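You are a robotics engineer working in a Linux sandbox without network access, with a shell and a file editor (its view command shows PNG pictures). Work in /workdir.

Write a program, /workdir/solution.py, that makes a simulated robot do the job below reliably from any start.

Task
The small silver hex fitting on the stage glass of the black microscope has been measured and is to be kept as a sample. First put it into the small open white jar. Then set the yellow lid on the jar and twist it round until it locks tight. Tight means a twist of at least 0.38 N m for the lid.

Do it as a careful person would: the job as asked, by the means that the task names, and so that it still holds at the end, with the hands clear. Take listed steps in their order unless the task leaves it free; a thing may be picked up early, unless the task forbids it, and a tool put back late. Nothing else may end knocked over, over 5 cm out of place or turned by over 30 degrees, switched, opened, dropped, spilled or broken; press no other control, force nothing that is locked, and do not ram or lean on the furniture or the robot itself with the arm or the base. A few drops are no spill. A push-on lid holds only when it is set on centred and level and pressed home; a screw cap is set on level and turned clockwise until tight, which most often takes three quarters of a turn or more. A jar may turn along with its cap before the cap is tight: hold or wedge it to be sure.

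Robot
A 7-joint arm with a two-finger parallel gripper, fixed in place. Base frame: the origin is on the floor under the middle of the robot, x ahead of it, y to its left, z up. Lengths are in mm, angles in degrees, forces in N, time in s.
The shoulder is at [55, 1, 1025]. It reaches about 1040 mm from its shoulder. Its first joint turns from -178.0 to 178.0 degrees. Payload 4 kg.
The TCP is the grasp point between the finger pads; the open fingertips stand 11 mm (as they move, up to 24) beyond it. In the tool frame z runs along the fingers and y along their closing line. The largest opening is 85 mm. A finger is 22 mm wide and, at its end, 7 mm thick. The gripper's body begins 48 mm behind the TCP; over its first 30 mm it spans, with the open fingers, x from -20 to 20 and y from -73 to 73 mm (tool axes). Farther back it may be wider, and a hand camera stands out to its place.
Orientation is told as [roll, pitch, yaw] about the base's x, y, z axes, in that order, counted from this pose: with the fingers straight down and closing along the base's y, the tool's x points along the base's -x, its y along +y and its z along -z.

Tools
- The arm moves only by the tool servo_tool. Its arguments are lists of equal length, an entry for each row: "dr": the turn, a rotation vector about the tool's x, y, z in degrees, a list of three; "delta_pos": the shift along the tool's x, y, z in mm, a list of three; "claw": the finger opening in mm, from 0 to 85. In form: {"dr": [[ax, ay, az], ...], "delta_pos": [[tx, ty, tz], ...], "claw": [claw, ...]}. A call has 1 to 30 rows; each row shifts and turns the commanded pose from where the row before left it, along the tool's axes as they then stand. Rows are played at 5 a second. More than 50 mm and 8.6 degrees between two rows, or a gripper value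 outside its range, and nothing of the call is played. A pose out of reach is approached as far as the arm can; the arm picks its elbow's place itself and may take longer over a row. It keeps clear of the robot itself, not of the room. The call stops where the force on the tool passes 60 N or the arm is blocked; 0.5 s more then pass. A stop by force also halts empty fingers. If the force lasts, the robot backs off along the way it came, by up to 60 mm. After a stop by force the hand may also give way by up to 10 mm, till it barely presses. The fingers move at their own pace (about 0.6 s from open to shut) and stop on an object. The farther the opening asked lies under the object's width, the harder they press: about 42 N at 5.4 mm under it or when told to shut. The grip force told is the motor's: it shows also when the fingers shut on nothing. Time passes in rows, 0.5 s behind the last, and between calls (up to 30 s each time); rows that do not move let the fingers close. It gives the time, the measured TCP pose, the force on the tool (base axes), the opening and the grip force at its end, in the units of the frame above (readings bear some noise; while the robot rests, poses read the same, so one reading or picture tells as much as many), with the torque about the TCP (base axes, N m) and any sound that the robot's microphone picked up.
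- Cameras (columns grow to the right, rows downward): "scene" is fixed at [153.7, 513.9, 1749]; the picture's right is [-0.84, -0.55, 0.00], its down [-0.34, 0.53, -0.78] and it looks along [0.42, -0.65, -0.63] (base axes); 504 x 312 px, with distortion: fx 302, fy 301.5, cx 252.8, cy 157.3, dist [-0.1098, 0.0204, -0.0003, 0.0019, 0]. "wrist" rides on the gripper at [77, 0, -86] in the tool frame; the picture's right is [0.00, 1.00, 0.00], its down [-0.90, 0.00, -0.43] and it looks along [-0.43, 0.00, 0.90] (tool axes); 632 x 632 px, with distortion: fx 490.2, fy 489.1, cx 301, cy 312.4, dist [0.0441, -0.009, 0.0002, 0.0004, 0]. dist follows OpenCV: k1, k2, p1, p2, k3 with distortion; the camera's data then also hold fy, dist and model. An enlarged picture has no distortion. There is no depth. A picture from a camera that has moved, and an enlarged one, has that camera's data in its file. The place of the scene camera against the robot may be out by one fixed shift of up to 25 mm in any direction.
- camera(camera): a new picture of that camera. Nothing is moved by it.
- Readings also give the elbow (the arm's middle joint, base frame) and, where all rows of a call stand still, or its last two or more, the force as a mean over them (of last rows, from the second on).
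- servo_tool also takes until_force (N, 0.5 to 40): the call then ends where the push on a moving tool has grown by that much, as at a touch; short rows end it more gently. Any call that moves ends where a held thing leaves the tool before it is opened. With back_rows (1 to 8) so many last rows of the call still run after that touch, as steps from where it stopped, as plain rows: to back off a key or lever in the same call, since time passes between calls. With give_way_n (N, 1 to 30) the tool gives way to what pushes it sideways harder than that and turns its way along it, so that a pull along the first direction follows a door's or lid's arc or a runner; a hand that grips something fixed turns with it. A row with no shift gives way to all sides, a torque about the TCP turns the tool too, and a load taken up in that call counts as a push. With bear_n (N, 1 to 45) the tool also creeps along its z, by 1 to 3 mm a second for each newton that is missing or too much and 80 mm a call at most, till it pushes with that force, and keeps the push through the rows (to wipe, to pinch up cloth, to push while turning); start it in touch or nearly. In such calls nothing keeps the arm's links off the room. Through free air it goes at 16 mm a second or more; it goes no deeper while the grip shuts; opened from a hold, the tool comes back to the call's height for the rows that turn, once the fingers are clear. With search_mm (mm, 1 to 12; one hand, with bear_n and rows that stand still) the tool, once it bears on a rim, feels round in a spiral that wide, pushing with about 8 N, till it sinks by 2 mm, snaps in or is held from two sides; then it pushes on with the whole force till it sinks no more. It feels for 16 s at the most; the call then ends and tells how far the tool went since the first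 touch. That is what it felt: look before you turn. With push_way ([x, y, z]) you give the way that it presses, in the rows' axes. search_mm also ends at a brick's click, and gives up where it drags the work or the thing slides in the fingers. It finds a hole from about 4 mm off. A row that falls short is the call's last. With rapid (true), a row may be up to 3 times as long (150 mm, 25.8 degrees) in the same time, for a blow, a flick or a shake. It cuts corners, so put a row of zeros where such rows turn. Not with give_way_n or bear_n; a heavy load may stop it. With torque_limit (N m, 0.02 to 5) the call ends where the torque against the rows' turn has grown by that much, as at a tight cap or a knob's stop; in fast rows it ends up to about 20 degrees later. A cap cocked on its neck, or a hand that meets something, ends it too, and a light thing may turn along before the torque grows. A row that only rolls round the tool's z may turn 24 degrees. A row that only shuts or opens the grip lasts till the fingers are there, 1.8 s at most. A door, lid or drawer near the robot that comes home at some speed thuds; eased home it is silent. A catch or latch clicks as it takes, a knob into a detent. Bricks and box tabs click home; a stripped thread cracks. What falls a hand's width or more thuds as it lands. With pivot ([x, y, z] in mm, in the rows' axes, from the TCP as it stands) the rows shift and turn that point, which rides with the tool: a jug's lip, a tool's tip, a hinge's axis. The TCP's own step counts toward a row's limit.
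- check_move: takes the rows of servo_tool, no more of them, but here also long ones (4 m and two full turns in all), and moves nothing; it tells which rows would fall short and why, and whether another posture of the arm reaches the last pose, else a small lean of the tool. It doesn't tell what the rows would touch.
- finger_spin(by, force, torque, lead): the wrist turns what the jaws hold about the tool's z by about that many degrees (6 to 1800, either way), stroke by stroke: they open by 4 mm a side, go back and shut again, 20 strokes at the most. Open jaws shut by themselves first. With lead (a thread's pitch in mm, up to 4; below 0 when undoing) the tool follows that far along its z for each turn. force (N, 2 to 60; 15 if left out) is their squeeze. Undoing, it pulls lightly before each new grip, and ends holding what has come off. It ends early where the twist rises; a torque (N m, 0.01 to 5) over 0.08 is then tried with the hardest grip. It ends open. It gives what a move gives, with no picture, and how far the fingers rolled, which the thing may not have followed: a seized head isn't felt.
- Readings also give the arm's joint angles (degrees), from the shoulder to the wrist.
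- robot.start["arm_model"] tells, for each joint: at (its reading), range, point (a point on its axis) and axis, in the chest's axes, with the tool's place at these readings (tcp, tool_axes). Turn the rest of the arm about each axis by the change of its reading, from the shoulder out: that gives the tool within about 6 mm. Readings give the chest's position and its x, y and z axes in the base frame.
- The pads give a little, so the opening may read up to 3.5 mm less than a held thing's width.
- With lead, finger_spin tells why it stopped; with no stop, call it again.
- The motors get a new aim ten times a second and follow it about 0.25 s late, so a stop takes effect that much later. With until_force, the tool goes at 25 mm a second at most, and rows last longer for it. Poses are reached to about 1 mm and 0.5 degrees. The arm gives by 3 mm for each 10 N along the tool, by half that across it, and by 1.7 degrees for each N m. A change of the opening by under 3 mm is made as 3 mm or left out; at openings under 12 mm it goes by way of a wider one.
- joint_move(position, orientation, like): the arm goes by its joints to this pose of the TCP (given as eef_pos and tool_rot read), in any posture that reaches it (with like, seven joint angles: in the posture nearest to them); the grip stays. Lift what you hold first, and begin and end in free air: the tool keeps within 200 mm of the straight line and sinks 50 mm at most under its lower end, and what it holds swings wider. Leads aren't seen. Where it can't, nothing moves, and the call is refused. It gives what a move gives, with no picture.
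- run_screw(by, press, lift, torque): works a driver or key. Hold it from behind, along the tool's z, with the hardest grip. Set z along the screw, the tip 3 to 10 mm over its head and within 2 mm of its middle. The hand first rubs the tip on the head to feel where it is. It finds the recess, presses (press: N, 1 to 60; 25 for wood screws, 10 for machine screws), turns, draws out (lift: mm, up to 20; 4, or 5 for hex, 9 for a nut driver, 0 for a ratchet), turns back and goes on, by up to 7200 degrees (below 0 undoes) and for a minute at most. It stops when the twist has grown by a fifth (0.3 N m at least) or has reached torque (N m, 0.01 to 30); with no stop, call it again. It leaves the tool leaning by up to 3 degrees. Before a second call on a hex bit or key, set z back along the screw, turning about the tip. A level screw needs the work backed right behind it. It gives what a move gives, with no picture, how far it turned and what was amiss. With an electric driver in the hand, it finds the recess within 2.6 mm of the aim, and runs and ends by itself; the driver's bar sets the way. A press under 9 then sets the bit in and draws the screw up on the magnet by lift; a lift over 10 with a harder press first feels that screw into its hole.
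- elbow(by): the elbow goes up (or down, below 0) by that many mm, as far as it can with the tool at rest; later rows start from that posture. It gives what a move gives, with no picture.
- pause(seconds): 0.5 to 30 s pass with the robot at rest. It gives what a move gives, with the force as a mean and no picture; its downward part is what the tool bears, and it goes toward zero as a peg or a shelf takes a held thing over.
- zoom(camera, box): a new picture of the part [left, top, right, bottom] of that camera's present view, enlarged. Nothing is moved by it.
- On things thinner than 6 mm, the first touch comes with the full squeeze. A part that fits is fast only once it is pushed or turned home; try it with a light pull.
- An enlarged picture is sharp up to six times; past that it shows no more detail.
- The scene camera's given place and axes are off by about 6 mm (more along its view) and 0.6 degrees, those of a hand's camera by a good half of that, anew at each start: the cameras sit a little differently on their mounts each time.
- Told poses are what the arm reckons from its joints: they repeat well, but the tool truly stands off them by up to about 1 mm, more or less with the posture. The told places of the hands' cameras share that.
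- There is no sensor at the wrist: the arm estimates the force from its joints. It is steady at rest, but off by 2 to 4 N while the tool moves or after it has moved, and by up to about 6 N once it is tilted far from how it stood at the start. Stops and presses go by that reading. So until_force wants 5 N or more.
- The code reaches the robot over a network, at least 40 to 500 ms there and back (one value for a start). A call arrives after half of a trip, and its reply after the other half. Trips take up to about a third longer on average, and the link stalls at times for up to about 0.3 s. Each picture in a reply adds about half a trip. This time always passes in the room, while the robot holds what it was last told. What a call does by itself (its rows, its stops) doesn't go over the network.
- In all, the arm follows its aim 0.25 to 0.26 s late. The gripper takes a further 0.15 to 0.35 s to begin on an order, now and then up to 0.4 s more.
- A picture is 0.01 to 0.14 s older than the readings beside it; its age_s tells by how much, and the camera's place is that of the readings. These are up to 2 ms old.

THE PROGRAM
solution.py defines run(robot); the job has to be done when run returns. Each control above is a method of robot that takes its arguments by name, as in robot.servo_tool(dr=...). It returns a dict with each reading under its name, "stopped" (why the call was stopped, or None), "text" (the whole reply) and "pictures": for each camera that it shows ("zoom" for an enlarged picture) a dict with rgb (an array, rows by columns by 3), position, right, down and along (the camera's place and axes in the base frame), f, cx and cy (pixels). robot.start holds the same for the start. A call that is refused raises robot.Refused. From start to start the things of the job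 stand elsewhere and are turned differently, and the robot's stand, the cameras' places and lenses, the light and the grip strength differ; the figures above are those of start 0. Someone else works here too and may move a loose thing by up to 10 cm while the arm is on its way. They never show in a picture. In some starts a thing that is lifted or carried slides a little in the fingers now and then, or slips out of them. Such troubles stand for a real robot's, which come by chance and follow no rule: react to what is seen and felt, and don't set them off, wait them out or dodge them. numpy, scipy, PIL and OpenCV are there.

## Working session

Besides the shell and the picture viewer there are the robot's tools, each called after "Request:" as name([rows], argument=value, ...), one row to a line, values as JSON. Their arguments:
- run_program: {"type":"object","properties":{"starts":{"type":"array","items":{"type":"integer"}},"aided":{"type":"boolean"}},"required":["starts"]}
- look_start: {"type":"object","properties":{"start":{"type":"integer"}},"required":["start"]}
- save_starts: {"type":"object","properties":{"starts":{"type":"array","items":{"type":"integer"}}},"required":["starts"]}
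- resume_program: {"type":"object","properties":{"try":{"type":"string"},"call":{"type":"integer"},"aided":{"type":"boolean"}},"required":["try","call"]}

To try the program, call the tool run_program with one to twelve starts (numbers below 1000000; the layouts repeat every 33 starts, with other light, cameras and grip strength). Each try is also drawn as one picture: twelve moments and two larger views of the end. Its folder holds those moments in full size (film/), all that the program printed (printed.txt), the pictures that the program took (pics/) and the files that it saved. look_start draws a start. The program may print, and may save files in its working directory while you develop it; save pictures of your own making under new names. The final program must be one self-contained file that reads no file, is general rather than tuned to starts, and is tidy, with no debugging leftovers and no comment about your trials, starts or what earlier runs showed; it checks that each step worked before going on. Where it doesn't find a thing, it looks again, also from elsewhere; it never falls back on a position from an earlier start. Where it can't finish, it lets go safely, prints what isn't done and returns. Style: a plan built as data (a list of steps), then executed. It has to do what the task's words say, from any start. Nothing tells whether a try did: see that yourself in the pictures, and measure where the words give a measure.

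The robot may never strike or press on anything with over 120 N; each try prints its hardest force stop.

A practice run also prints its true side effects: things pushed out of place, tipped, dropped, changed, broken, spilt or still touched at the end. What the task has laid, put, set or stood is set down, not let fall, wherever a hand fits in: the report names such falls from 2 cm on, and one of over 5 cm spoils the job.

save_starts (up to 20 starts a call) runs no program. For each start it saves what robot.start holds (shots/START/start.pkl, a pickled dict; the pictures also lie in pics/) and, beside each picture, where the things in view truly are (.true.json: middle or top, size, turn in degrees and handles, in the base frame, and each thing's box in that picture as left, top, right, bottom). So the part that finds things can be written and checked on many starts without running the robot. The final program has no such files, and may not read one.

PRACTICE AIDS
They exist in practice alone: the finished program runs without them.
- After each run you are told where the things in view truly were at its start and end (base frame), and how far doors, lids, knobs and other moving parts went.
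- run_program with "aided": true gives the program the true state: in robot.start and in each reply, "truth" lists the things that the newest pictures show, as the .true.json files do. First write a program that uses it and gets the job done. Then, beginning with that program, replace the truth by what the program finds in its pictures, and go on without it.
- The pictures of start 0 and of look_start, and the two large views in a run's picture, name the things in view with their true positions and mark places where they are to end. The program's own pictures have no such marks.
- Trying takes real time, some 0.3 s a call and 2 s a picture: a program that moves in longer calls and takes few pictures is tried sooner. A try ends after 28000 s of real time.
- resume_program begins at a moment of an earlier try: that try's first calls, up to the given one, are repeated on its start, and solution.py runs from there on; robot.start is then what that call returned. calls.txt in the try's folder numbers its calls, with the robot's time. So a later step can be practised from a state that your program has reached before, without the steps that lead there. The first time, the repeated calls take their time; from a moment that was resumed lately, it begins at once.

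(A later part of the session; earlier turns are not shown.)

Request:
run_program(starts=[330,331,332,333,334,335,336,338,339,340,342,344], aided=false)

```text
start 330: the program ran to its end; ended at 448 s after 228 calls; force stops 0; side effects: none; picture: runs/104_start330/film.png
truly, at the start (base frame, mm): hex fitting middle [668.0, -235.0, 1155.0], turned 179.0 degrees; yellow-lidded specimen jar middle [479.0, 144.0, 943.0], turned 160.0 degrees; measuring microscope lamp dial middle [541.0, -90.0, 978.0], turned to 180.0 degrees (shut 0.0, open 180.0); lid middle [550.0, 220.0, 921.0], turned -90.0 degrees; measuring microscope stage middle [690.0, -201.0, 1114.0], slid to 0.0 (shut -20.0, open 20.0); measuring microscope cross slide middle [689.0, -200.0, 1062.0], slid to 0.0 (shut -20.0, open 20.0)
truly, at the end (base frame, mm): yellow-lidded specimen jar middle [480.0, 144.0, 943.0], turned -66.0 degrees; lid middle [480.0, 144.0, 968.0], turned 148.0 degrees; third counter unit shallow drawer middle [630.0, 155.0, 766.0], slid to 0.0 (shut 0.0, open 394.0); measuring microscope front feed screw middle [524.0, -263.0, 1062.0], turned to 0.0 degrees (shut -3600.0, open 3600.0); micrometer case middle [650.0, 420.0, 926.0], turned -90.0 degrees; outside micrometer middle [650.0, 415.0, 935.0], turned -90.0 degrees; measuring microscope cross slide middle [689.0, -200.0, 1062.0], slid to 0.0 (shut -20.0, open 20.0); measuring microscope stage middle [690.0, -201.0, 1114.0], slid to 0.0 (shut -20.0, open 20.0)
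truly, parts that move: measuring microscope lamp dial turns from 0 (shut) to 180 (open) degrees: 180 at the start, 180 to 180 on the way, 180 at the end; measuring microscope stage slides from -20 (shut) to 20 (open) mm: 0 at the start, 0 to 0 on the way, 0 at the end; measuring microscope cross slide slides from -20 (shut) to 20 (open) mm: 0 at the start, 0 to 0 on the way, 0 at the end; measuring microscope head slides from 0 (shut) to 40 (open) mm: 10 at the start, 10 to 10 on the way, 10 at the end; measuring microscope front feed screw turns from -3600 (shut) to 3600 (open) degrees: 0 at the start, 0 to 0 on the way, 0 at the end; third counter unit shallow drawer slides from 0 (shut) to 394 (open) mm: 0 at the start, 0 to 0 on the way, 0 at the end; measuring microscope side feed screw turns from -3600 (shut) to 3600 (open) degrees: 0 at the start, 0 to 0 on the way, 0 at the end; fourth counter unit shallow drawer slides from 0 (shut) to 394 (open) mm: 0 at the start, 0 to 0 on the way, 0 at the end
make room round the jar: the jar is not where it was
The lid bore a twist of 0.40 N m.
The lid bore a twist of 0.56 N m.
The lid bore a twist of 0.59 N m.
The lid bore a twist of 0.54 N m.
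The fitting is in the jar and the lid is tight.

start 331: the program ran to its end; ended at 431 s after 224 calls; force stops 0; side effects: none; picture: runs/104_start331/film.png
truly, at the start (base frame, mm): hex fitting middle [609.0, 312.0, 1155.0], turned 68.0 degrees; yellow-lidded specimen jar middle [350.0, 303.0, 943.0], turned -173.0 degrees; measuring microscope front feed screw middle [556.0, 114.0, 1062.0], turned to 0.0 degrees (shut -3600.0, open 3600.0); measuring microscope power button middle [795.0, -39.0, 955.0], slid to -0.0 (shut 0.0, open 3.0); measuring microscope side feed screw middle [819.0, 89.0, 1124.0], turned to 0.0 degrees (shut -3600.0, open 3600.0); measuring microscope lamp dial middle [446.0, 248.0, 978.0], turned to 180.0 degrees (shut 0.0, open 180.0); measuring microscope stage middle [630.0, 275.0, 1114.0], slid to 0.0 (shut -20.0, open 20.0); measuring microscope cross slide middle [629.0, 275.0, 1062.0], slid to 0.0 (shut -20.0, open 20.0)
truly, at the end (base frame, mm): yellow-lidded specimen jar middle [346.0, 304.0, 943.0], turned -71.0 degrees; lid middle [346.0, 304.0, 968.0], turned 154.0 degrees; measuring microscope lamp dial middle [446.0, 248.0, 978.0], turned to 180.0 degrees (shut 0.0, open 180.0); measuring microscope front feed screw middle [556.0, 114.0, 1062.0], turned to 0.0 degrees (shut -3600.0, open 3600.0); measuring microscope stage middle [630.0, 275.0, 1114.0], slid to 0.0 (shut -20.0, open 20.0); measuring microscope cross slide middle [629.0, 275.0, 1062.0], slid to 0.0 (shut -20.0, open 20.0); instrument case middle [476.0, 603.0, 944.0], turned -45.0 degrees
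truly, parts that move: measuring microscope front feed screw turns from -3600 (shut) to 3600 (open) degrees: 0 at the start, 0 to 0 on the way, 0 at the end; measuring microscope power button slides from 0 (shut) to 3 (open) mm: -0 at the start, -0 to -0 on the way, -0 at the end; measuring microscope side feed screw turns from -3600 (shut) to 3600 (open) degrees: 0 at the start, 0 to 0 on the way, 0 at the end; measuring microscope lamp dial turns from 0 (shut) to 180 (open) degrees: 180 at the start, 180 to 180 on the way, 180 at the end; measuring microscope stage slides from -20 (shut) to 20 (open) mm: 0 at the start, 0 to 0 on the way, 0 at the end; measuring microscope cross slide slides from -20 (shut) to 20 (open) mm: 0 at the start, 0 to 0 on the way, 0 at the end; measuring microscope head slides from 0 (shut) to 40 (open) mm: 10 at the start, 10 to 10 on the way, 10 at the end; fourth counter unit shallow drawer slides from 0 (shut) to 394 (open) mm: 0 at the start, 0 to 0 on the way, 0 at the end
make room round the jar: the fingers did not shut on the jar
The lid bore a twist of 0.47 N m.
The lid bore a twist of 0.51 N m.
The lid bore a twist of 0.54 N m.
The fitting is in the jar and the lid is tight.

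start 332: the program ran to its end; ended at 392 s after 203 calls; force stops 0; side effects: none; picture: runs/104_start332/film.png
truly, at the start (base frame, mm): hex fitting middle [328.0, -718.0, 1155.0], turned -107.0 degrees; yellow-lidded specimen jar middle [424.0, -482.0, 943.0], turned 18.0 degrees
truly, at the end (base frame, mm): yellow-lidded specimen jar middle [430.0, -473.0, 943.0], turned 33.0 degrees; lid middle [430.0, -473.0, 968.0], turned -49.0 degrees; measuring microscope lamp dial middle [354.0, -552.0, 978.0], turned to 180.0 degrees (shut 0.0, open 180.0); measuring microscope cross slide middle [381.0, -735.0, 1062.0], slid to 0.0 (shut -20.0, open 20.0); measuring microscope stage middle [381.0, -736.0, 1114.0], slid to 0.0 (shut -20.0, open 20.0); measuring microscope front feed screw middle [220.0, -662.0, 1062.0], turned to 0.0 degrees (shut -3600.0, open 3600.0); instrument case middle [759.0, -632.0, 944.0], turned -135.0 degrees; micrometer case middle [781.0, -257.0, 926.0], turned -135.0 degrees
truly, parts that move: measuring microscope lamp dial turns from 0 (shut) to 180 (open) degrees: 180 at the start, 180 to 180 on the way, 180 at the end; third counter unit shallow drawer slides from 0 (shut) to 394 (open) mm: 0 at the start, 0 to 0 on the way, 0 at the end; measuring microscope cross slide slides from -20 (shut) to 20 (open) mm: 0 at the start, 0 to 0 on the way, 0 at the end; measuring microscope stage slides from -20 (shut) to 20 (open) mm: 0 at the start, 0 to 0 on the way, 0 at the end; measuring microscope front feed screw turns from -3600 (shut) to 3600 (open) degrees: 0 at the start, 0 to 0 on the way, 0 at the end; measuring microscope head slides from 0 (shut) to 40 (open) mm: 10 at the start, 10 to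 10 on the way, 10 at the end; measuring microscope side feed screw turns from -3600 (shut) to 3600 (open) degrees: 0 at the start, 0 to 0 on the way, 0 at the end; fourth counter unit shallow drawer slides from 0 (shut) to 394 (open) mm: 0 at the start, 0 to 0 on the way, 0 at the end
The lid bore a twist of 0.49 N m.
The lid bore a twist of 0.51 N m.
The lid bore a twist of 0.52 N m.
The fitting is in the jar and the lid is tight.

start 333: the program ran to its end; ended at 371 s after 209 calls; force stops 0; side effects: none; picture: runs/104_start333/film.png
truly, at the start (base frame, mm): hex fitting middle [629.0, -194.0, 1155.0], turned 86.0 degrees; yellow-lidded specimen jar middle [475.0, 177.0, 943.0], turned 128.0 degrees; lid middle [367.0, 270.0, 921.0], turned -90.0 degrees; outside micrometer middle [467.0, 465.0, 935.0], turned -90.0 degrees; micrometer case middle [467.0, 470.0, 926.0], turned -90.0 degrees; instrument case middle [667.0, 390.0, 927.0], turned -93.0 degrees; instrument case middle [717.0, 190.0, 944.0], turned -90.0 degrees; third counter unit shallow drawer middle [530.0, 205.0, 766.0], slid to 0.0 (shut 0.0, open 394.0)
truly, at the end (base frame, mm): yellow-lidded specimen jar middle [477.0, 178.0, 943.0], turned -103.0 degrees; lid middle [477.0, 178.0, 968.0], turned 143.0 degrees; instrument case middle [717.0, 190.0, 944.0], turned -90.0 degrees; micrometer case middle [467.0, 470.0, 926.0], turned -90.0 degrees; instrument case middle [667.0, 390.0, 927.0], turned -93.0 degrees; measuring microscope cross slide middle [589.0, -150.0, 1062.0], slid to 0.0 (shut -20.0, open 20.0); measuring microscope stage middle [590.0, -151.0, 1114.0], slid to 0.0 (shut -20.0, open 20.0); measuring microscope front feed screw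 middle [424.0, -213.0, 1062.0], turned to 0.0 degrees (shut -3600.0, open 3600.0)
truly, parts that move: third counter unit shallow drawer slides from 0 (shut) to 394 (open) mm: 0 at the start, 0 to 0 on the way, 0 at the end; measuring microscope head slides from 0 (shut) to 40 (open) mm: 10 at the start, 10 to 10 on the way, 10 at the end; measuring microscope stage slides from -20 (shut) to 20 (open) mm: 0 at the start, 0 to 0 on the way, 0 at the end; measuring microscope cross slide slides from -20 (shut) to 20 (open) mm: 0 at the start, 0 to 0 on the way, 0 at the end; measuring microscope side feed screw turns from -3600 (shut) to 3600 (open) degrees: 0 at the start, 0 to 0 on the way, 0 at the end; measuring microscope front feed screw turns from -3600 (shut) to 3600 (open) degrees: 0 at the start, 0 to 0 on the way, 0 at the end; measuring microscope lamp dial turns from 0 (shut) to 180 (open) degrees: 180 at the start, 180 to 180 on the way, 180 at the end
The lid bore a twist of 0.32 N m.
The lid bore a twist of 0.55 N m.
The lid bore a twist of 0.43 N m.
The lid bore a twist of 0.48 N m.
The fitting is in the jar and the lid is tight.

start 334: the program ran to its end; ended at 382 s after 212 calls; force stops 1, the hardest at 60 N; side effects: none; picture: runs/104_start334/film.png
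truly, at the start (base frame, mm): hex fitting middle [743.0, -209.0, 1155.0], turned -68.0 degrees; yellow-lidded specimen jar middle [738.0, 131.0, 943.0], turned -35.0 degrees; measuring microscope lamp dial middle [591.0, -140.0, 978.0], turned to 180.0 degrees (shut 0.0, open 180.0); lid middle [550.0, 256.0, 921.0], turned -90.0 degrees; measuring microscope front feed screw middle [574.0, -313.0, 1062.0], turned to 0.0 degrees (shut -3600.0, open 3600.0)
truly, at the end (base frame, mm): yellow-lidded specimen jar middle [737.0, 132.0, 943.0], turned 88.0 degrees; lid middle [737.0, 132.0, 968.0], turned 160.0 degrees; instrument case middle [900.0, 176.0, 944.0], turned -90.0 degrees; instrument case middle [850.0, 376.0, 927.0], turned -93.0 degrees; measuring microscope cross slide middle [739.0, -250.0, 1062.0], slid to 0.0 (shut -20.0, open 20.0); measuring microscope stage middle [740.0, -251.0, 1114.0], slid to 0.0 (shut -20.0, open 20.0); micrometer case middle [650.0, 456.0, 926.0], turned -90.0 degrees; outside micrometer middle [650.0, 451.0, 935.0], turned -90.0 degrees
truly, parts that move: measuring microscope lamp dial turns from 0 (shut) to 180 (open) degrees: 180 at the start, 180 to 180 on the way, 180 at the end; measuring microscope front feed screw turns from -3600 (shut) to 3600 (open) degrees: 0 at the start, 0 to 0 on the way, 0 at the end; measuring microscope head slides from 0 (shut) to 40 (open) mm: 10 at the start, 10 to 10 on the way, 10 at the end; measuring microscope stage slides from -20 (shut) to 20 (open) mm: 0 at the start, 0 to 0 on the way, 0 at the end; measuring microscope cross slide slides from -20 (shut) to 20 (open) mm: 0 at the start, 0 to 0 on the way, 0 at the end; third counter unit shallow drawer slides from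 0 (shut) to 394 (open) mm: 0 at the start, 0 to 0 on the way, 0 at the end; measuring microscope side feed screw turns from -3600 (shut) to 3600 (open) degrees: 0 at the start, 0 to 0 on the way, 0 at the end; fourth counter unit shallow drawer slides from 0 (shut) to 394 (open) mm: 0 at the start, 0 to 0 on the way, 0 at the end
twist the lid tight: the push on the lid's edge grew too hard
The lid bore a twist of 0.52 N m.
The lid bore a twist of 0.54 N m.
The lid bore a twist of 0.48 N m.
The fitting is in the jar and the lid is tight.

start 335: the program ran to its end; ended at 423 s after 237 calls; force stops 1, the hardest at 60 N; side effects: none; picture: runs/104_start335/film.png
truly, at the start (base frame, mm): hex fitting middle [706.0, -202.0, 1155.0], turned 80.0 degrees; yellow-lidded specimen jar middle [769.0, 34.0, 943.0], turned 45.0 degrees; measuring microscope lamp dial middle [591.0, -140.0, 978.0], turned to 180.0 degrees (shut 0.0, open 180.0); lid middle [550.0, 256.0, 921.0], turned -90.0 degrees; measuring microscope front feed screw middle [574.0, -313.0, 1062.0], turned to 0.0 degrees (shut -3600.0, open 3600.0); measuring microscope stage middle [740.0, -251.0, 1114.0], slid to 0.0 (shut -20.0, open 20.0)
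truly, at the end (base frame, mm): yellow-lidded specimen jar middle [770.0, 35.0, 943.0], turned 126.0 degrees; lid middle [770.0, 34.0, 968.0], turned 98.0 degrees; instrument case middle [900.0, 176.0, 944.0], turned -90.0 degrees; measuring microscope stage middle [740.0, -251.0, 1114.0], slid to 0.0 (shut -20.0, open 20.0); measuring microscope front feed screw middle [574.0, -313.0, 1062.0], turned to 0.0 degrees (shut -3600.0, open 3600.0)
truly, parts that move: measuring microscope lamp dial turns from 0 (shut) to 180 (open) degrees: 180 at the start, 180 to 180 on the way, 180 at the end; measuring microscope front feed screw turns from -3600 (shut) to 3600 (open) degrees: 0 at the start, 0 to 0 on the way, 0 at the end; measuring microscope stage slides from -20 (shut) to 20 (open) mm: 0 at the start, 0 to 0 on the way, 0 at the end; measuring microscope head slides from 0 (shut) to 40 (open) mm: 10 at the start, 10 to 10 on the way, 10 at the end; measuring microscope cross slide slides from -20 (shut) to 20 (open) mm: 0 at the start, 0 to 0 on the way, 0 at the end; third counter unit shallow drawer slides from 0 (shut) to 394 (open) mm: 0 at the start, 0 to 0 on the way, 0 at the end; measuring microscope side feed screw turns from -3600 (shut) to 3600 (open) degrees: 0 at the start, 0 to 0 on the way, 0 at the end; fourth counter unit shallow drawer slides from 0 (shut) to 394 (open) mm: 0 at the start, 0 to 0 on the way, 0 at the end
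make room round the jar: the fingers did not shut on the jar
The lid bore a twist of 0.44 N m.
twist the lid tight: the push on the lid's edge grew too hard
The lid bore a twist of 0.55 N m.
The lid bore a twist of 0.53 N m.
The fitting is in the jar and the lid is tight.

start 336: the program ran to its end; ended at 419 s after 214 calls; force stops 1, the hardest at 60 N; side effects: none; picture: runs/104_start336/film.png
truly, at the start (base frame, mm): hex fitting middle [681.0, -208.0, 1155.0], turned 79.0 degrees; yellow-lidded specimen jar middle [635.0, 289.0, 943.0], turned 84.0 degrees; measuring microscope lamp dial middle [541.0, -90.0, 978.0], turned to 180.0 degrees (shut 0.0, open 180.0); measuring microscope stage middle [690.0, -201.0, 1114.0], slid to 0.0 (shut -20.0, open 20.0); measuring microscope cross slide middle [689.0, -200.0, 1062.0], slid to 0.0 (shut -20.0, open 20.0); measuring microscope head middle [735.0, -200.0, 1423.0], slid to 10.0 (shut 0.0, open 40.0); fourth counter unit shallow drawer middle [630.0, -310.0, 765.0], slid to 0.0 (shut 0.0, open 394.0)
truly, at the end (base frame, mm): yellow-lidded specimen jar middle [633.0, 289.0, 943.0], turned -153.0 degrees; lid middle [633.0, 289.0, 968.0], turned 135.0 degrees; instrument case middle [850.0, 242.0, 944.0], turned -90.0 degrees; instrument case middle [799.0, 442.0, 927.0], turned -92.0 degrees; micrometer case middle [600.0, 522.0, 926.0], turned -90.0 degrees; outside micrometer middle [600.0, 517.0, 935.0], turned -90.0 degrees; third counter unit shallow drawer middle [630.0, 155.0, 766.0], slid to 0.0 (shut 0.0, open 394.0); measuring microscope lamp dial middle [541.0, -90.0, 978.0], turned to 180.0 degrees (shut 0.0, open 180.0); digital indicator data button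 middle [741.0, 625.0, 1069.0], slid to -0.0 (shut 0.0, open 3.0); digital indicator power button middle [741.0, 655.0, 1069.0], slid to -0.0 (shut 0.0, open 3.0); digital indicator head middle [797.0, 639.0, 1079.0], slid to 60.0 (shut 0.0, open 60.0)
truly, parts that move: measuring microscope lamp dial turns from 0 (shut) to 180 (open) degrees: 180 at the start, 180 to 180 on the way, 180 at the end; measuring microscope stage slides from -20 (shut) to 20 (open) mm: 0 at the start, 0 to 0 on the way, 0 at the end; measuring microscope cross slide slides from -20 (shut) to 20 (open) mm: 0 at the start, 0 to 0 on the way, 0 at the end; measuring microscope head slides from 0 (shut) to 40 (open) mm: 10 at the start, 10 to 10 on the way, 10 at the end; fourth counter unit shallow drawer slides from 0 (shut) to 394 (open) mm: 0 at the start, 0 to 0 on the way, 0 at the end; measuring microscope front feed screw turns from -3600 (shut) to 3600 (open) degrees: 0 at the start, 0 to 0 on the way, 0 at the end; third counter unit shallow drawer slides from 0 (shut) to 394 (open) mm: 0 at the start, 0 to 0 on the way, 0 at the end; digital indicator data button slides from 0 (shut) to 3 (open) mm: -0 at the start, -0 to -0 on the way, -0 at the end
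The lid bore a twist of 0.43 N m.
twist the lid tight: the push on the lid's edge grew too hard
The lid bore a twist of 0.45 N m.
The lid bore a twist of 0.49 N m.
The fitting is in the jar and the lid is tight.

start 338: the program ran to its end; ended at 537 s after 282 calls; force stops 1, the hardest at 60 N; side effects: none; picture: runs/104_start338/film.png
truly, at the start (base frame, mm): hex fitting middle [710.0, -298.0, 1155.0], turned 161.0 degrees; yellow-lidded specimen jar middle [691.0, 162.0, 943.0], turned 26.0 degrees; lid middle [500.0, 163.0, 921.0], turned -90.0 degrees; measuring microscope lamp dial middle [541.0, -190.0, 978.0], turned to 180.0 degrees (shut 0.0, open 180.0); measuring microscope front feed screw middle [524.0, -363.0, 1062.0], turned to 0.0 degrees (shut -3600.0, open 3600.0); third counter unit shallow drawer middle [630.0, 55.0, 766.0], slid to 0.0 (shut 0.0, open 394.0)
truly, at the end (base frame, mm): yellow-lidded specimen jar middle [691.0, 162.0, 943.0], turned 101.0 degrees; lid middle [691.0, 162.0, 968.0], turned 92.0 degrees; instrument case middle [850.0, 83.0, 944.0], turned -90.0 degrees; instrument case middle [800.0, 283.0, 927.0], turned -93.0 degrees; micrometer case middle [600.0, 363.0, 926.0], turned -90.0 degrees; outside micrometer middle [600.0, 358.0, 935.0], turned -90.0 degrees; measuring microscope stage middle [690.0, -301.0, 1114.0], slid to 0.0 (shut -20.0, open 20.0)
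truly, parts that move: measuring microscope lamp dial turns from 0 (shut) to 180 (open) degrees: 180 at the start, 180 to 180 on the way, 180 at the end; measuring microscope front feed screw turns from -3600 (shut) to 3600 (open) degrees: 0 at the start, 0 to 0 on the way, 0 at the end; third counter unit shallow drawer slides from 0 (shut) to 394 (open) mm: 0 at the start, 0 to 0 on the way, 0 at the end; measuring microscope head slides from 0 (shut) to 40 (open) mm: 10 at the start, 10 to 10 on the way, 10 at the end; measuring microscope stage slides from -20 (shut) to 20 (open) mm: 0 at the start, 0 to 0 on the way, 0 at the end; measuring microscope cross slide slides from -20 (shut) to 20 (open) mm: 0 at the start, 0 to 0 on the way, 0 at the end; measuring microscope side feed screw turns from -3600 (shut) to 3600 (open) degrees: 0 at the start, 0 to 0 on the way, 0 at the end; fourth counter unit shallow drawer slides from 0 (shut) to 394 (open) mm: 0 at the start, 0 to 0 on the way, 0 at the end
put the fitting into the jar: the jar is not where it was
The lid bore a twist of 0.26 N m.
twist the lid tight: the push on the lid's edge grew too hard
The lid bore a twist of 0.31 N m.
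The lid bore a twist of 0.48 N m.
The lid bore a twist of 0.42 N m.
The lid bore a twist of 0.48 N m.
The fitting is in the jar and the lid is tight.

start 339: the program ran to its end; ended at 490 s after 246 calls; force stops 0; side effects: none; picture: runs/104_start339/film.png
truly, at the start (base frame, mm): hex fitting middle [633.0, -252.0, 1155.0], turned -97.0 degrees; yellow-lidded specimen jar middle [521.0, 139.0, 943.0], turned -55.0 degrees; measuring microscope lamp dial middle [541.0, -90.0, 978.0], turned to 180.0 degrees (shut 0.0, open 180.0); lid middle [500.0, 322.0, 921.0], turned -90.0 degrees; measuring microscope stage middle [690.0, -201.0, 1114.0], slid to 0.0 (shut -20.0, open 20.0); measuring microscope cross slide middle [689.0, -200.0, 1062.0], slid to 0.0 (shut -20.0, open 20.0); measuring microscope front feed screw middle [524.0, -263.0, 1062.0], turned to 0.0 degrees (shut -3600.0, open 3600.0); third counter unit shallow drawer middle [630.0, 155.0, 766.0], slid to 0.0 (shut 0.0, open 394.0); instrument case middle [850.0, 242.0, 944.0], turned -90.0 degrees
truly, at the end (base frame, mm): yellow-lidded specimen jar middle [524.0, 141.0, 943.0], turned 96.0 degrees; lid middle [524.0, 141.0, 968.0], turned 163.0 degrees; measuring microscope lamp dial middle [541.0, -90.0, 978.0], turned to 180.0 degrees (shut 0.0, open 180.0); measuring microscope stage middle [690.0, -201.0, 1114.0], slid to 0.0 (shut -20.0, open 20.0); measuring microscope cross slide middle [689.0, -200.0, 1062.0], slid to 0.0 (shut -20.0, open 20.0); measuring microscope front feed screw middle [524.0, -263.0, 1062.0], turned to 0.0 degrees (shut -3600.0, open 3600.0); instrument case middle [850.0, 242.0, 944.0], turned -90.0 degrees
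truly, parts that move: measuring microscope lamp dial turns from 0 (shut) to 180 (open) degrees: 180 at the start, 180 to 180 on the way, 180 at the end; measuring microscope stage slides from -20 (shut) to 20 (open) mm: 0 at the start, 0 to 0 on the way, 0 at the end; measuring microscope cross slide slides from -20 (shut) to 20 (open) mm: 0 at the start, 0 to 0 on the way, 0 at the end; measuring microscope front feed screw turns from -3600 (shut) to 3600 (open) degrees: 0 at the start, 0 to 0 on the way, 0 at the end; third counter unit shallow drawer slides from 0 (shut) to 394 (open) mm: 0 at the start, 0 to 0 on the way, 0 at the end; measuring microscope head slides from 0 (shut) to 40 (open) mm: 10 at the start, 10 to 10 on the way, 10 at the end; measuring microscope side feed screw turns from -3600 (shut) to 3600 (open) degrees: 0 at the start, 0 to 0 on the way, 0 at the end; fourth counter unit shallow drawer slides from 0 (shut) to 394 (open) mm: 0 at the start, 0 to 0 on the way, 0 at the end
put the fitting into the jar: the fitting does not go through the jar's mouth
The lid bore a twist of 0.48 N m.
The lid bore a twist of 0.52 N m.
The lid bore a twist of 0.51 N m.
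The fitting is in the jar and the lid is tight.

start 340: the program ran to its end; ended at 417 s after 206 calls; force stops 0; side effects: none; picture: runs/104_start340/film.png
truly, at the start (base frame, mm): hex fitting middle [686.0, -268.0, 1155.0], turned 59.0 degrees; yellow-lidded specimen jar middle [660.0, 69.0, 943.0], turned 118.0 degrees; measuring microscope lamp dial middle [541.0, -140.0, 978.0], turned to 180.0 degrees (shut 0.0, open 180.0); lid middle [566.0, 170.0, 921.0], turned -90.0 degrees; measuring microscope stage middle [690.0, -251.0, 1114.0], slid to 0.0 (shut -20.0, open 20.0); measuring microscope cross slide middle [689.0, -250.0, 1062.0], slid to 0.0 (shut -20.0, open 20.0)
truly, at the end (base frame, mm): yellow-lidded specimen jar middle [661.0, 69.0, 943.0], turned -109.0 degrees; lid middle [661.0, 69.0, 968.0], turned 143.0 degrees; measuring microscope lamp dial middle [541.0, -140.0, 978.0], turned to 180.0 degrees (shut 0.0, open 180.0); measuring microscope cross slide middle [689.0, -250.0, 1062.0], slid to 0.0 (shut -20.0, open 20.0); measuring microscope stage middle [690.0, -251.0, 1114.0], slid to 0.0 (shut -20.0, open 20.0); third counter unit shallow drawer middle [630.0, 105.0, 766.0], slid to 0.0 (shut 0.0, open 394.0); instrument case middle [916.0, 90.0, 944.0], turned -90.0 degrees; micrometer case middle [666.0, 370.0, 926.0], turned -90.0 degrees; outside micrometer middle [666.0, 365.0, 935.0], turned -90.0 degrees; instrument case middle [866.0, 290.0, 927.0], turned -93.0 degrees; measuring microscope front feed screw middle [524.0, -313.0, 1062.0], turned to 0.0 degrees (shut -3600.0, open 3600.0)
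truly, parts that move: measuring microscope lamp dial turns from 0 (shut) to 180 (open) degrees: 180 at the start, 180 to 180 on the way, 180 at the end; measuring microscope stage slides from -20 (shut) to 20 (open) mm: 0 at the start, 0 to 0 on the way, 0 at the end; measuring microscope cross slide slides from -20 (shut) to 20 (open) mm: 0 at the start, 0 to 0 on the way, 0 at the end; measuring microscope head slides from 0 (shut) to 40 (open) mm: 10 at the start, 10 to 10 on the way, 10 at the end; measuring microscope front feed screw turns from -3600 (shut) to 3600 (open) degrees: 0 at the start, 0 to 0 on the way, 0 at the end; third counter unit shallow drawer slides from 0 (shut) to 394 (open) mm: 0 at the start, 0 to 0 on the way, 0 at the end; measuring microscope side feed screw turns from -3600 (shut) to 3600 (open) degrees: 0 at the start, 0 to 0 on the way, 0 at the end; fourth counter unit shallow drawer slides from 0 (shut) to 394 (open) mm: 0 at the start, 0 to 0 on the way, 0 at the end
take the fitting: the fitting is not as it was
put the fitting into the jar: the jar is not where it was
The lid bore a twist of 0.53 N m.
The lid bore a twist of 0.51 N m.
The lid bore a twist of 0.51 N m.
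The fitting is in the jar and the lid is tight.

start 342: the program ran to its end; ended at 1422 s after 472 calls; force stops 0; side effects: scope fitting on the floor; picture: runs/104_start342/film.png
truly, at the start (base frame, mm): hex fitting middle [705.0, 17.0, 1155.0], turned 160.0 degrees; yellow-lidded specimen jar middle [504.0, 276.0, 943.0], turned -21.0 degrees; measuring microscope front feed screw middle [524.0, -13.0, 1062.0], turned to 0.0 degrees (shut -3600.0, open 3600.0); measuring microscope stage middle [690.0, 49.0, 1114.0], slid to 0.0 (shut -20.0, open 20.0); measuring microscope cross slide middle [689.0, 50.0, 1062.0], slid to 0.0 (shut -20.0, open 20.0); measuring microscope lamp dial middle [541.0, 160.0, 978.0], turned to 180.0 degrees (shut 0.0, open 180.0); measuring microscope head middle [735.0, 50.0, 1423.0], slid to 10.0 (shut 0.0, open 40.0); fourth counter unit shallow drawer middle [630.0, -60.0, 765.0], slid to 0.0 (shut 0.0, open 394.0)
truly, at the end (base frame, mm): yellow-lidded specimen jar middle [529.0, 287.0, 943.0], turned -21.0 degrees; measuring microscope lamp dial middle [541.0, 160.0, 978.0], turned to 180.0 degrees (shut 0.0, open 180.0); lid middle [500.0, 515.0, 921.0], turned -90.0 degrees; measuring microscope front feed screw middle [524.0, -13.0, 1062.0], turned to 0.0 degrees (shut -3600.0, open 3600.0); measuring microscope cross slide middle [689.0, 50.0, 1062.0], slid to 0.0 (shut -20.0, open 20.0); measuring microscope stage middle [690.0, 49.0, 1114.0], slid to 0.0 (shut -20.0, open 20.0); third counter unit shallow drawer middle [630.0, 405.0, 766.0], slid to 0.0 (shut 0.0, open 394.0); instrument case middle [850.0, 435.0, 944.0], turned -90.0 degrees
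truly, parts that move: measuring microscope front feed screw turns from -3600 (shut) to 3600 (open) degrees: 0 at the start, 0 to 0 on the way, 0 at the end; measuring microscope stage slides from -20 (shut) to 20 (open) mm: 0 at the start, 0 to 0 on the way, 0 at the end; measuring microscope cross slide slides from -20 (shut) to 20 (open) mm: 0 at the start, 0 to 0 on the way, 0 at the end; measuring microscope lamp dial turns from 0 (shut) to 180 (open) degrees: 180 at the start, 180 to 180 on the way, 180 at the end; measuring microscope head slides from 0 (shut) to 40 (open) mm: 10 at the start, 10 to 10 on the way, 10 at the end; fourth counter unit shallow drawer slides from 0 (shut) to 394 (open) mm: 0 at the start, 0 to 0 on the way, 0 at the end; measuring microscope side feed screw turns from -3600 (shut) to 3600 (open) degrees: 0 at the start, 0 to 0 on the way, 0 at the end; measuring microscope power button slides from 0 (shut) to 3 (open) mm: -0 at the start, -0 to -0 on the way, -0 at the end
make room round the jar: the fingers did not shut on the jar
put the fitting into the jar: the arm did not get there (stopped in row 19: the held thing left the tool; the commanded pose is now the measured one)
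shift the fitting to where it can be taken: the fitting is not as it was
find the fitting: the fitting is not to be seen
shift the fitting to where it can be taken: the fitting is not as it was
shift the fitting to where it can be taken: the fitting is not as it was
shift the fitting to where it can be taken: there is no room for the hand
shift the fitting to where it can be taken: there is no room for the hand
shift the fitting to where it can be taken: there is no room for the hand
shift the fitting to where it can be taken: there is no room for the hand
shift the fitting to where it can be taken: there is no room for the hand
shift the fitting to where it can be taken: there is no room for the hand
shift the fitting to where it can be taken: there is no room for the hand
shift the fitting to where it can be taken: there is no room for the hand
shift the fitting to where it can be taken: there is no room for the hand
Not done: shift the fitting to where it can be taken; take the fitting; put the fitting into the jar; take the lid; set the lid on the jar; run the lid down its thread; wedge the jar; twist the lid tight; put the jar back.

start 344: the program ran to its end; ended at 404 s after 225 calls; force stops 0; side effects: none; picture: runs/104_start344/film.png
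truly, at the start (base frame, mm): hex fitting middle [589.0, -322.0, 1155.0], turned 87.0 degrees; yellow-lidded specimen jar middle [596.0, -83.0, 943.0], turned 110.0 degrees; measuring microscope lamp dial middle [441.0, -240.0, 978.0], turned to 180.0 degrees (shut 0.0, open 180.0); measuring microscope stage middle [590.0, -351.0, 1114.0], slid to 0.0 (shut -20.0, open 20.0); lid middle [400.0, 112.0, 921.0], turned -90.0 degrees; measuring microscope cross slide middle [589.0, -350.0, 1062.0], slid to 0.0 (shut -20.0, open 20.0); instrument case middle [750.0, 32.0, 944.0], turned -90.0 degrees; instrument case middle [700.0, 232.0, 927.0], turned -93.0 degrees; measuring microscope head middle [635.0, -350.0, 1423.0], slid to 10.0 (shut 0.0, open 40.0); micrometer case middle [500.0, 312.0, 926.0], turned -90.0 degrees
truly, at the end (base frame, mm): yellow-lidded specimen jar middle [591.0, -78.0, 943.0], turned 169.0 degrees; lid middle [591.0, -78.0, 968.0], turned 74.0 degrees; instrument case middle [750.0, 32.0, 944.0], turned -90.0 degrees; measuring microscope stage middle [590.0, -351.0, 1114.0], slid to 0.0 (shut -20.0, open 20.0); measuring microscope cross slide middle [589.0, -350.0, 1062.0], slid to 0.0 (shut -20.0, open 20.0); measuring microscope front feed screw middle [424.0, -413.0, 1062.0], turned to 0.0 degrees (shut -3600.0, open 3600.0); micrometer case middle [500.0, 312.0, 926.0], turned -90.0 degrees; measuring microscope head middle [635.0, -350.0, 1423.0], slid to 10.0 (shut 0.0, open 40.0)
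truly, parts that move: measuring microscope lamp dial turns from 0 (shut) to 180 (open) degrees: 180 at the start, 180 to 180 on the way, 180 at the end; measuring microscope stage slides from -20 (shut) to 20 (open) mm: 0 at the start, 0 to 0 on the way, 0 at the end; measuring microscope cross slide slides from -20 (shut) to 20 (open) mm: 0 at the start, 0 to 0 on the way, 0 at the end; measuring microscope head slides from 0 (shut) to 40 (open) mm: 10 at the start, 10 to 10 on the way, 10 at the end; measuring microscope front feed screw turns from -3600 (shut) to 3600 (open) degrees: 0 at the start, 0 to 0 on the way, 0 at the end; third counter unit shallow drawer slides from 0 (shut) to 394 (open) mm: 0 at the start, 0 to 0 on the way, 0 at the end; measuring microscope side feed screw turns from -3600 (shut) to 3600 (open) degrees: 0 at the start, 0 to 0 on the way, 0 at the end; fourth counter unit shallow drawer slides from 0 (shut) to 394 (open) mm: 0 at the start, 0 to 0 on the way, 0 at the end
wedge the jar: the jar has slipped from the fingers
The lid bore a twist of 0.49 N m.
The lid bore a twist of 0.49 N m.
The lid bore a twist of 0.53 N m.
The fitting is in the jar and the lid is tight.
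```

```bash
cd /workdir && cat dev/injar.py && python dev/injar.py 104 && ls dev/injar_104.png; cat runs/104_start342/calls.txt | head -90 | cut -c1-200
```

```text
import sys,glob,json,numpy as np
from PIL import Image,ImageDraw
tiles=[]
for d in sorted(glob.glob(f'runs/{sys.argv[1]}_start*')):
    c=[]
    for j in sorted(glob.glob(d+'/pics/*_wrist.json')):
        m=json.load(open(j))
        if abs(m['position'][2]-1116)<5 and abs(m['along'][2]+0.90)<0.02: c.append(j)
    print(d,[x.split('/')[-1][:3] for x in c])
    for j in c:
        im=Image.open(j.replace('.json','.png')).convert('RGB')
        im=im.crop((150,0,490,340)).resize((200,200)); ImageDraw.Draw(im).text((4,4),d.split('start')[-1]+' '+j.split('/')[-1][:3],fill=(255,0,0)); tiles.append(im)
n=7
W=Image.new('RGB',(200*n,200*((len(tiles)+n-1)//n)))
for k,t in enumerate(tiles): W.paste(t,(200*(k%n),200*(k//n)))
W.save(f'dev/injar_{sys.argv[1]}.png')
runs/104_start330 ['107', '118']
runs/104_start331 ['118', '129']
runs/104_start332 ['090', '102']
runs/104_start333 ['071', '083']
runs/104_start334 ['086', '098']
runs/104_start335 ['117', '128']
runs/104_start336 ['089', '101']
runs/104_start338 ['085', '096', '107']
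runs/104_start339 ['113', '147', '158']
runs/104_start340 ['049', '087', '097', '109']
runs/104_start342 ['137', '169', '321', '441', '470']
runs/104_start344 ['095', '106']
dev/injar_104.png
1 1.5 s servo_tool
2 10.4 s joint_move
3 11.5 s servo_tool
4 11.7 s camera
5 15.8 s joint_move
6 16.9 s servo_tool
7 17.1 s camera
8 21.8 s joint_move
9 22.9 s servo_tool
10 23.1 s camera
11 26.6 s joint_move
12 27.7 s servo_tool
13 27.9 s camera
14 33.7 s joint_move
15 34.8 s servo_tool
16 35.0 s camera
17 38.9 s joint_move
18 40.0 s servo_tool
19 40.2 s camera
20 43.9 s joint_move
21 45.0 s servo_tool
22 45.1 s camera
23 47.5 s joint_move
24 48.5 s servo_tool
25 48.7 s camera
26 54.0 s joint_move
27 55.0 s servo_tool
28 55.2 s camera
29 58.3 s joint_move
30 59.4 s servo_tool
31 59.6 s camera
32 64.4 s joint_move
33 65.5 s servo_tool
34 65.7 s camera
35 68.1 s joint_move
36 69.2 s servo_tool
37 69.4 s camera
38 75.7 s joint_move
39 76.8 s servo_tool
40 77.0 s camera
41 86.3 s joint_move
42 87.3 s servo_tool
43 87.5 s camera
44 90.6 s joint_move
45 91.7 s servo_tool
46 91.9 s camera
47 94.4 s joint_move
48 96.6 s joint_move
49 97.7 s servo_tool
50 97.9 s camera
51 103.1 s servo_tool
52 105.7 s joint_move
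53 106.8 s servo_tool
54 107.0 s camera
55 110.0 s servo_tool
56 111.1 s servo_tool
57 111.3 s camera
58 114.8 s servo_tool
59 116.1 s servo_tool
60 117.6 s servo_tool
61 119.3 s servo_tool
62 122.3 s servo_tool
63 123.8 s servo_tool
64 126.9 s joint_move
65 128.0 s servo_tool
66 128.2 s camera
67 133.4 s servo_tool
68 135.2 s joint_move
69 136.3 s servo_tool
70 136.5 s camera
71 139.6 s servo_tool
72 140.7 s servo_tool
73 140.9 s camera
74 144.4 s servo_tool
75 145.7 s servo_tool
76 146.6 s servo_tool
77 150.7 s servo_tool
78 153.1 s servo_tool
79 154.4 s servo_tool
80 155.8 s servo_tool
81 156.9 s servo_tool
82 157.1 s camera
83 158.6 s servo_tool
84 160.0 s servo_tool
85 162.6 s joint_move
86 164.5 s joint_move
87 165.6 s servo_tool
88 165.7 s camera
89 170.6 s servo_tool
90 175.8 s joint_move
```

View /workdir/runs/104_start342/film.png

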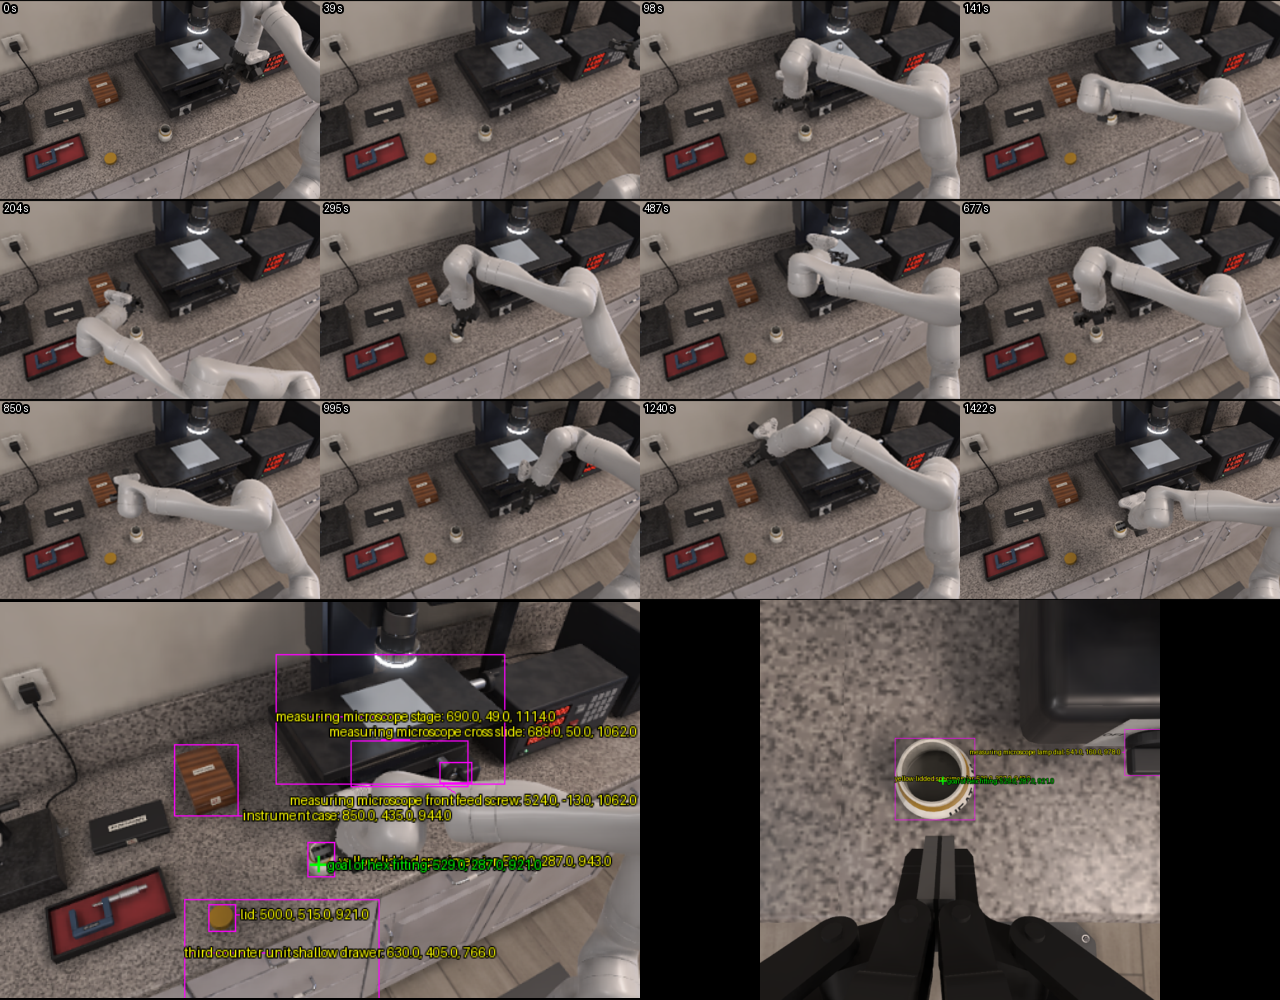

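View /workdir/dev/injar_104.png

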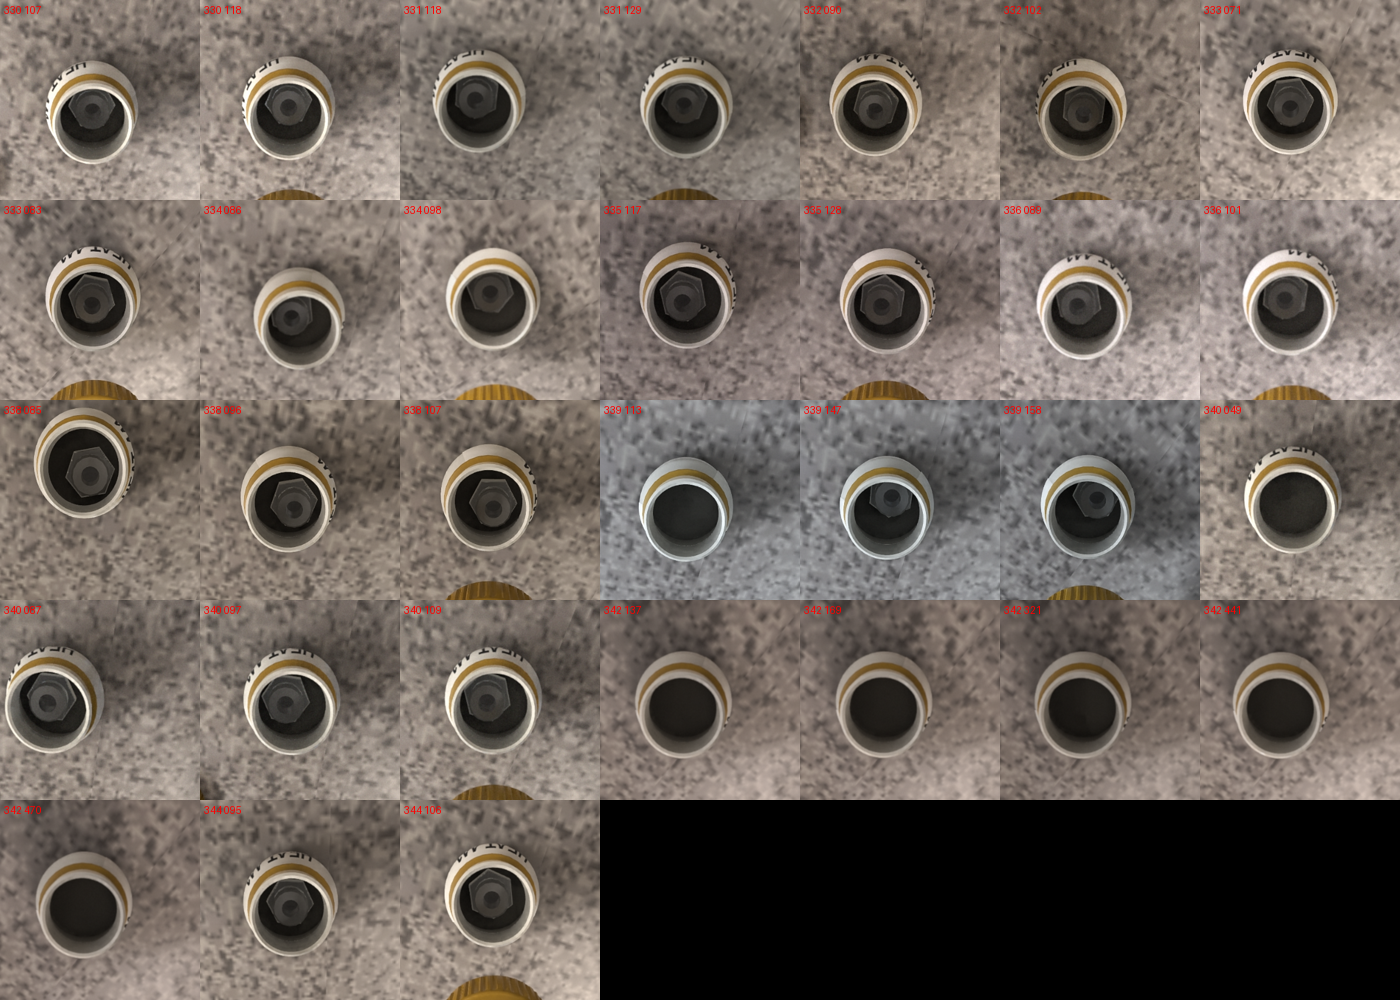

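```bash
cd /workdir && sed -n 90,175p runs/104_start342/calls.txt | cut -c1-220; ls src; wc -l src/*
```

```text
90 175.8 s joint_move
91 180.5 s joint_move
92 184.1 s joint_move
93 185.2 s servo_tool
94 185.4 s camera
95 187.8 s servo_tool
96 189.9 s servo_tool
97 191.5 s servo_tool
98 192.4 s servo_tool
99 193.7 s servo_tool
100 204.2 s servo_tool
101 208.4 s servo_tool
102 210.1 s servo_tool
103 211.8 s servo_tool
104 218.2 s joint_move
105 219.3 s servo_tool
106 219.5 s camera
107 221.7 s servo_tool
108 224.8 s joint_move
109 225.9 s servo_tool
110 226.1 s camera
111 228.0 s servo_tool
112 233.6 s joint_move
113 234.7 s servo_tool
114 234.9 s camera
115 243.8 s joint_move
116 245.6 s joint_move
117 246.7 s servo_tool
118 246.9 s camera
119 256.3 s joint_move
120 258.5 s joint_move
121 259.6 s servo_tool
122 259.8 s camera
123 266.7 s joint_move
124 269.8 s joint_move
125 270.8 s servo_tool
126 271.0 s camera
127 278.9 s servo_tool
128 281.6 s joint_move
129 284.1 s joint_move
130 285.2 s servo_tool
131 285.4 s camera
132 287.7 s servo_tool
133 289.1 s servo_tool
134 292.0 s joint_move
135 294.9 s joint_move
136 296.0 s servo_tool
137 296.4 s camera
138 297.9 s servo_tool
139 302.9 s joint_move
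140 305.1 s joint_move
141 306.2 s servo_tool
142 306.3 s camera
143 319.2 s joint_move
144 322.4 s joint_move
145 325.7 s joint_move
146 326.8 s servo_tool
147 326.9 s camera
148 338.8 s joint_move
149 342.1 s joint_move
150 344.5 s joint_move
151 345.6 s servo_tool
152 345.7 s camera
153 356.6 s joint_move
154 360.0 s joint_move
155 361.1 s servo_tool
156 361.2 s camera
157 372.3 s joint_move
158 373.8 s joint_move
159 374.9 s servo_tool
160 375.1 s camera
161 384.6 s joint_move
162 387.3 s joint_move
163 388.4 s servo_tool
164 388.6 s camera
165 401.2 s joint_move
166 402.3 s servo_tool
167 402.5 s camera
168 411.9 s joint_move
169 415.5 s joint_move
170 420.4 s joint_move
171 421.5 s servo_tool
172 421.7 s camera
173 435.2 s joint_move
174 438.8 s joint_move
175 441.4 s joint_move
a_geom.py
b_arm.py
c_view.py
d_job.py
  291 src/a_geom.py
  154 src/b_arm.py
  443 src/c_view.py
  860 src/d_job.py
 1748 total
```

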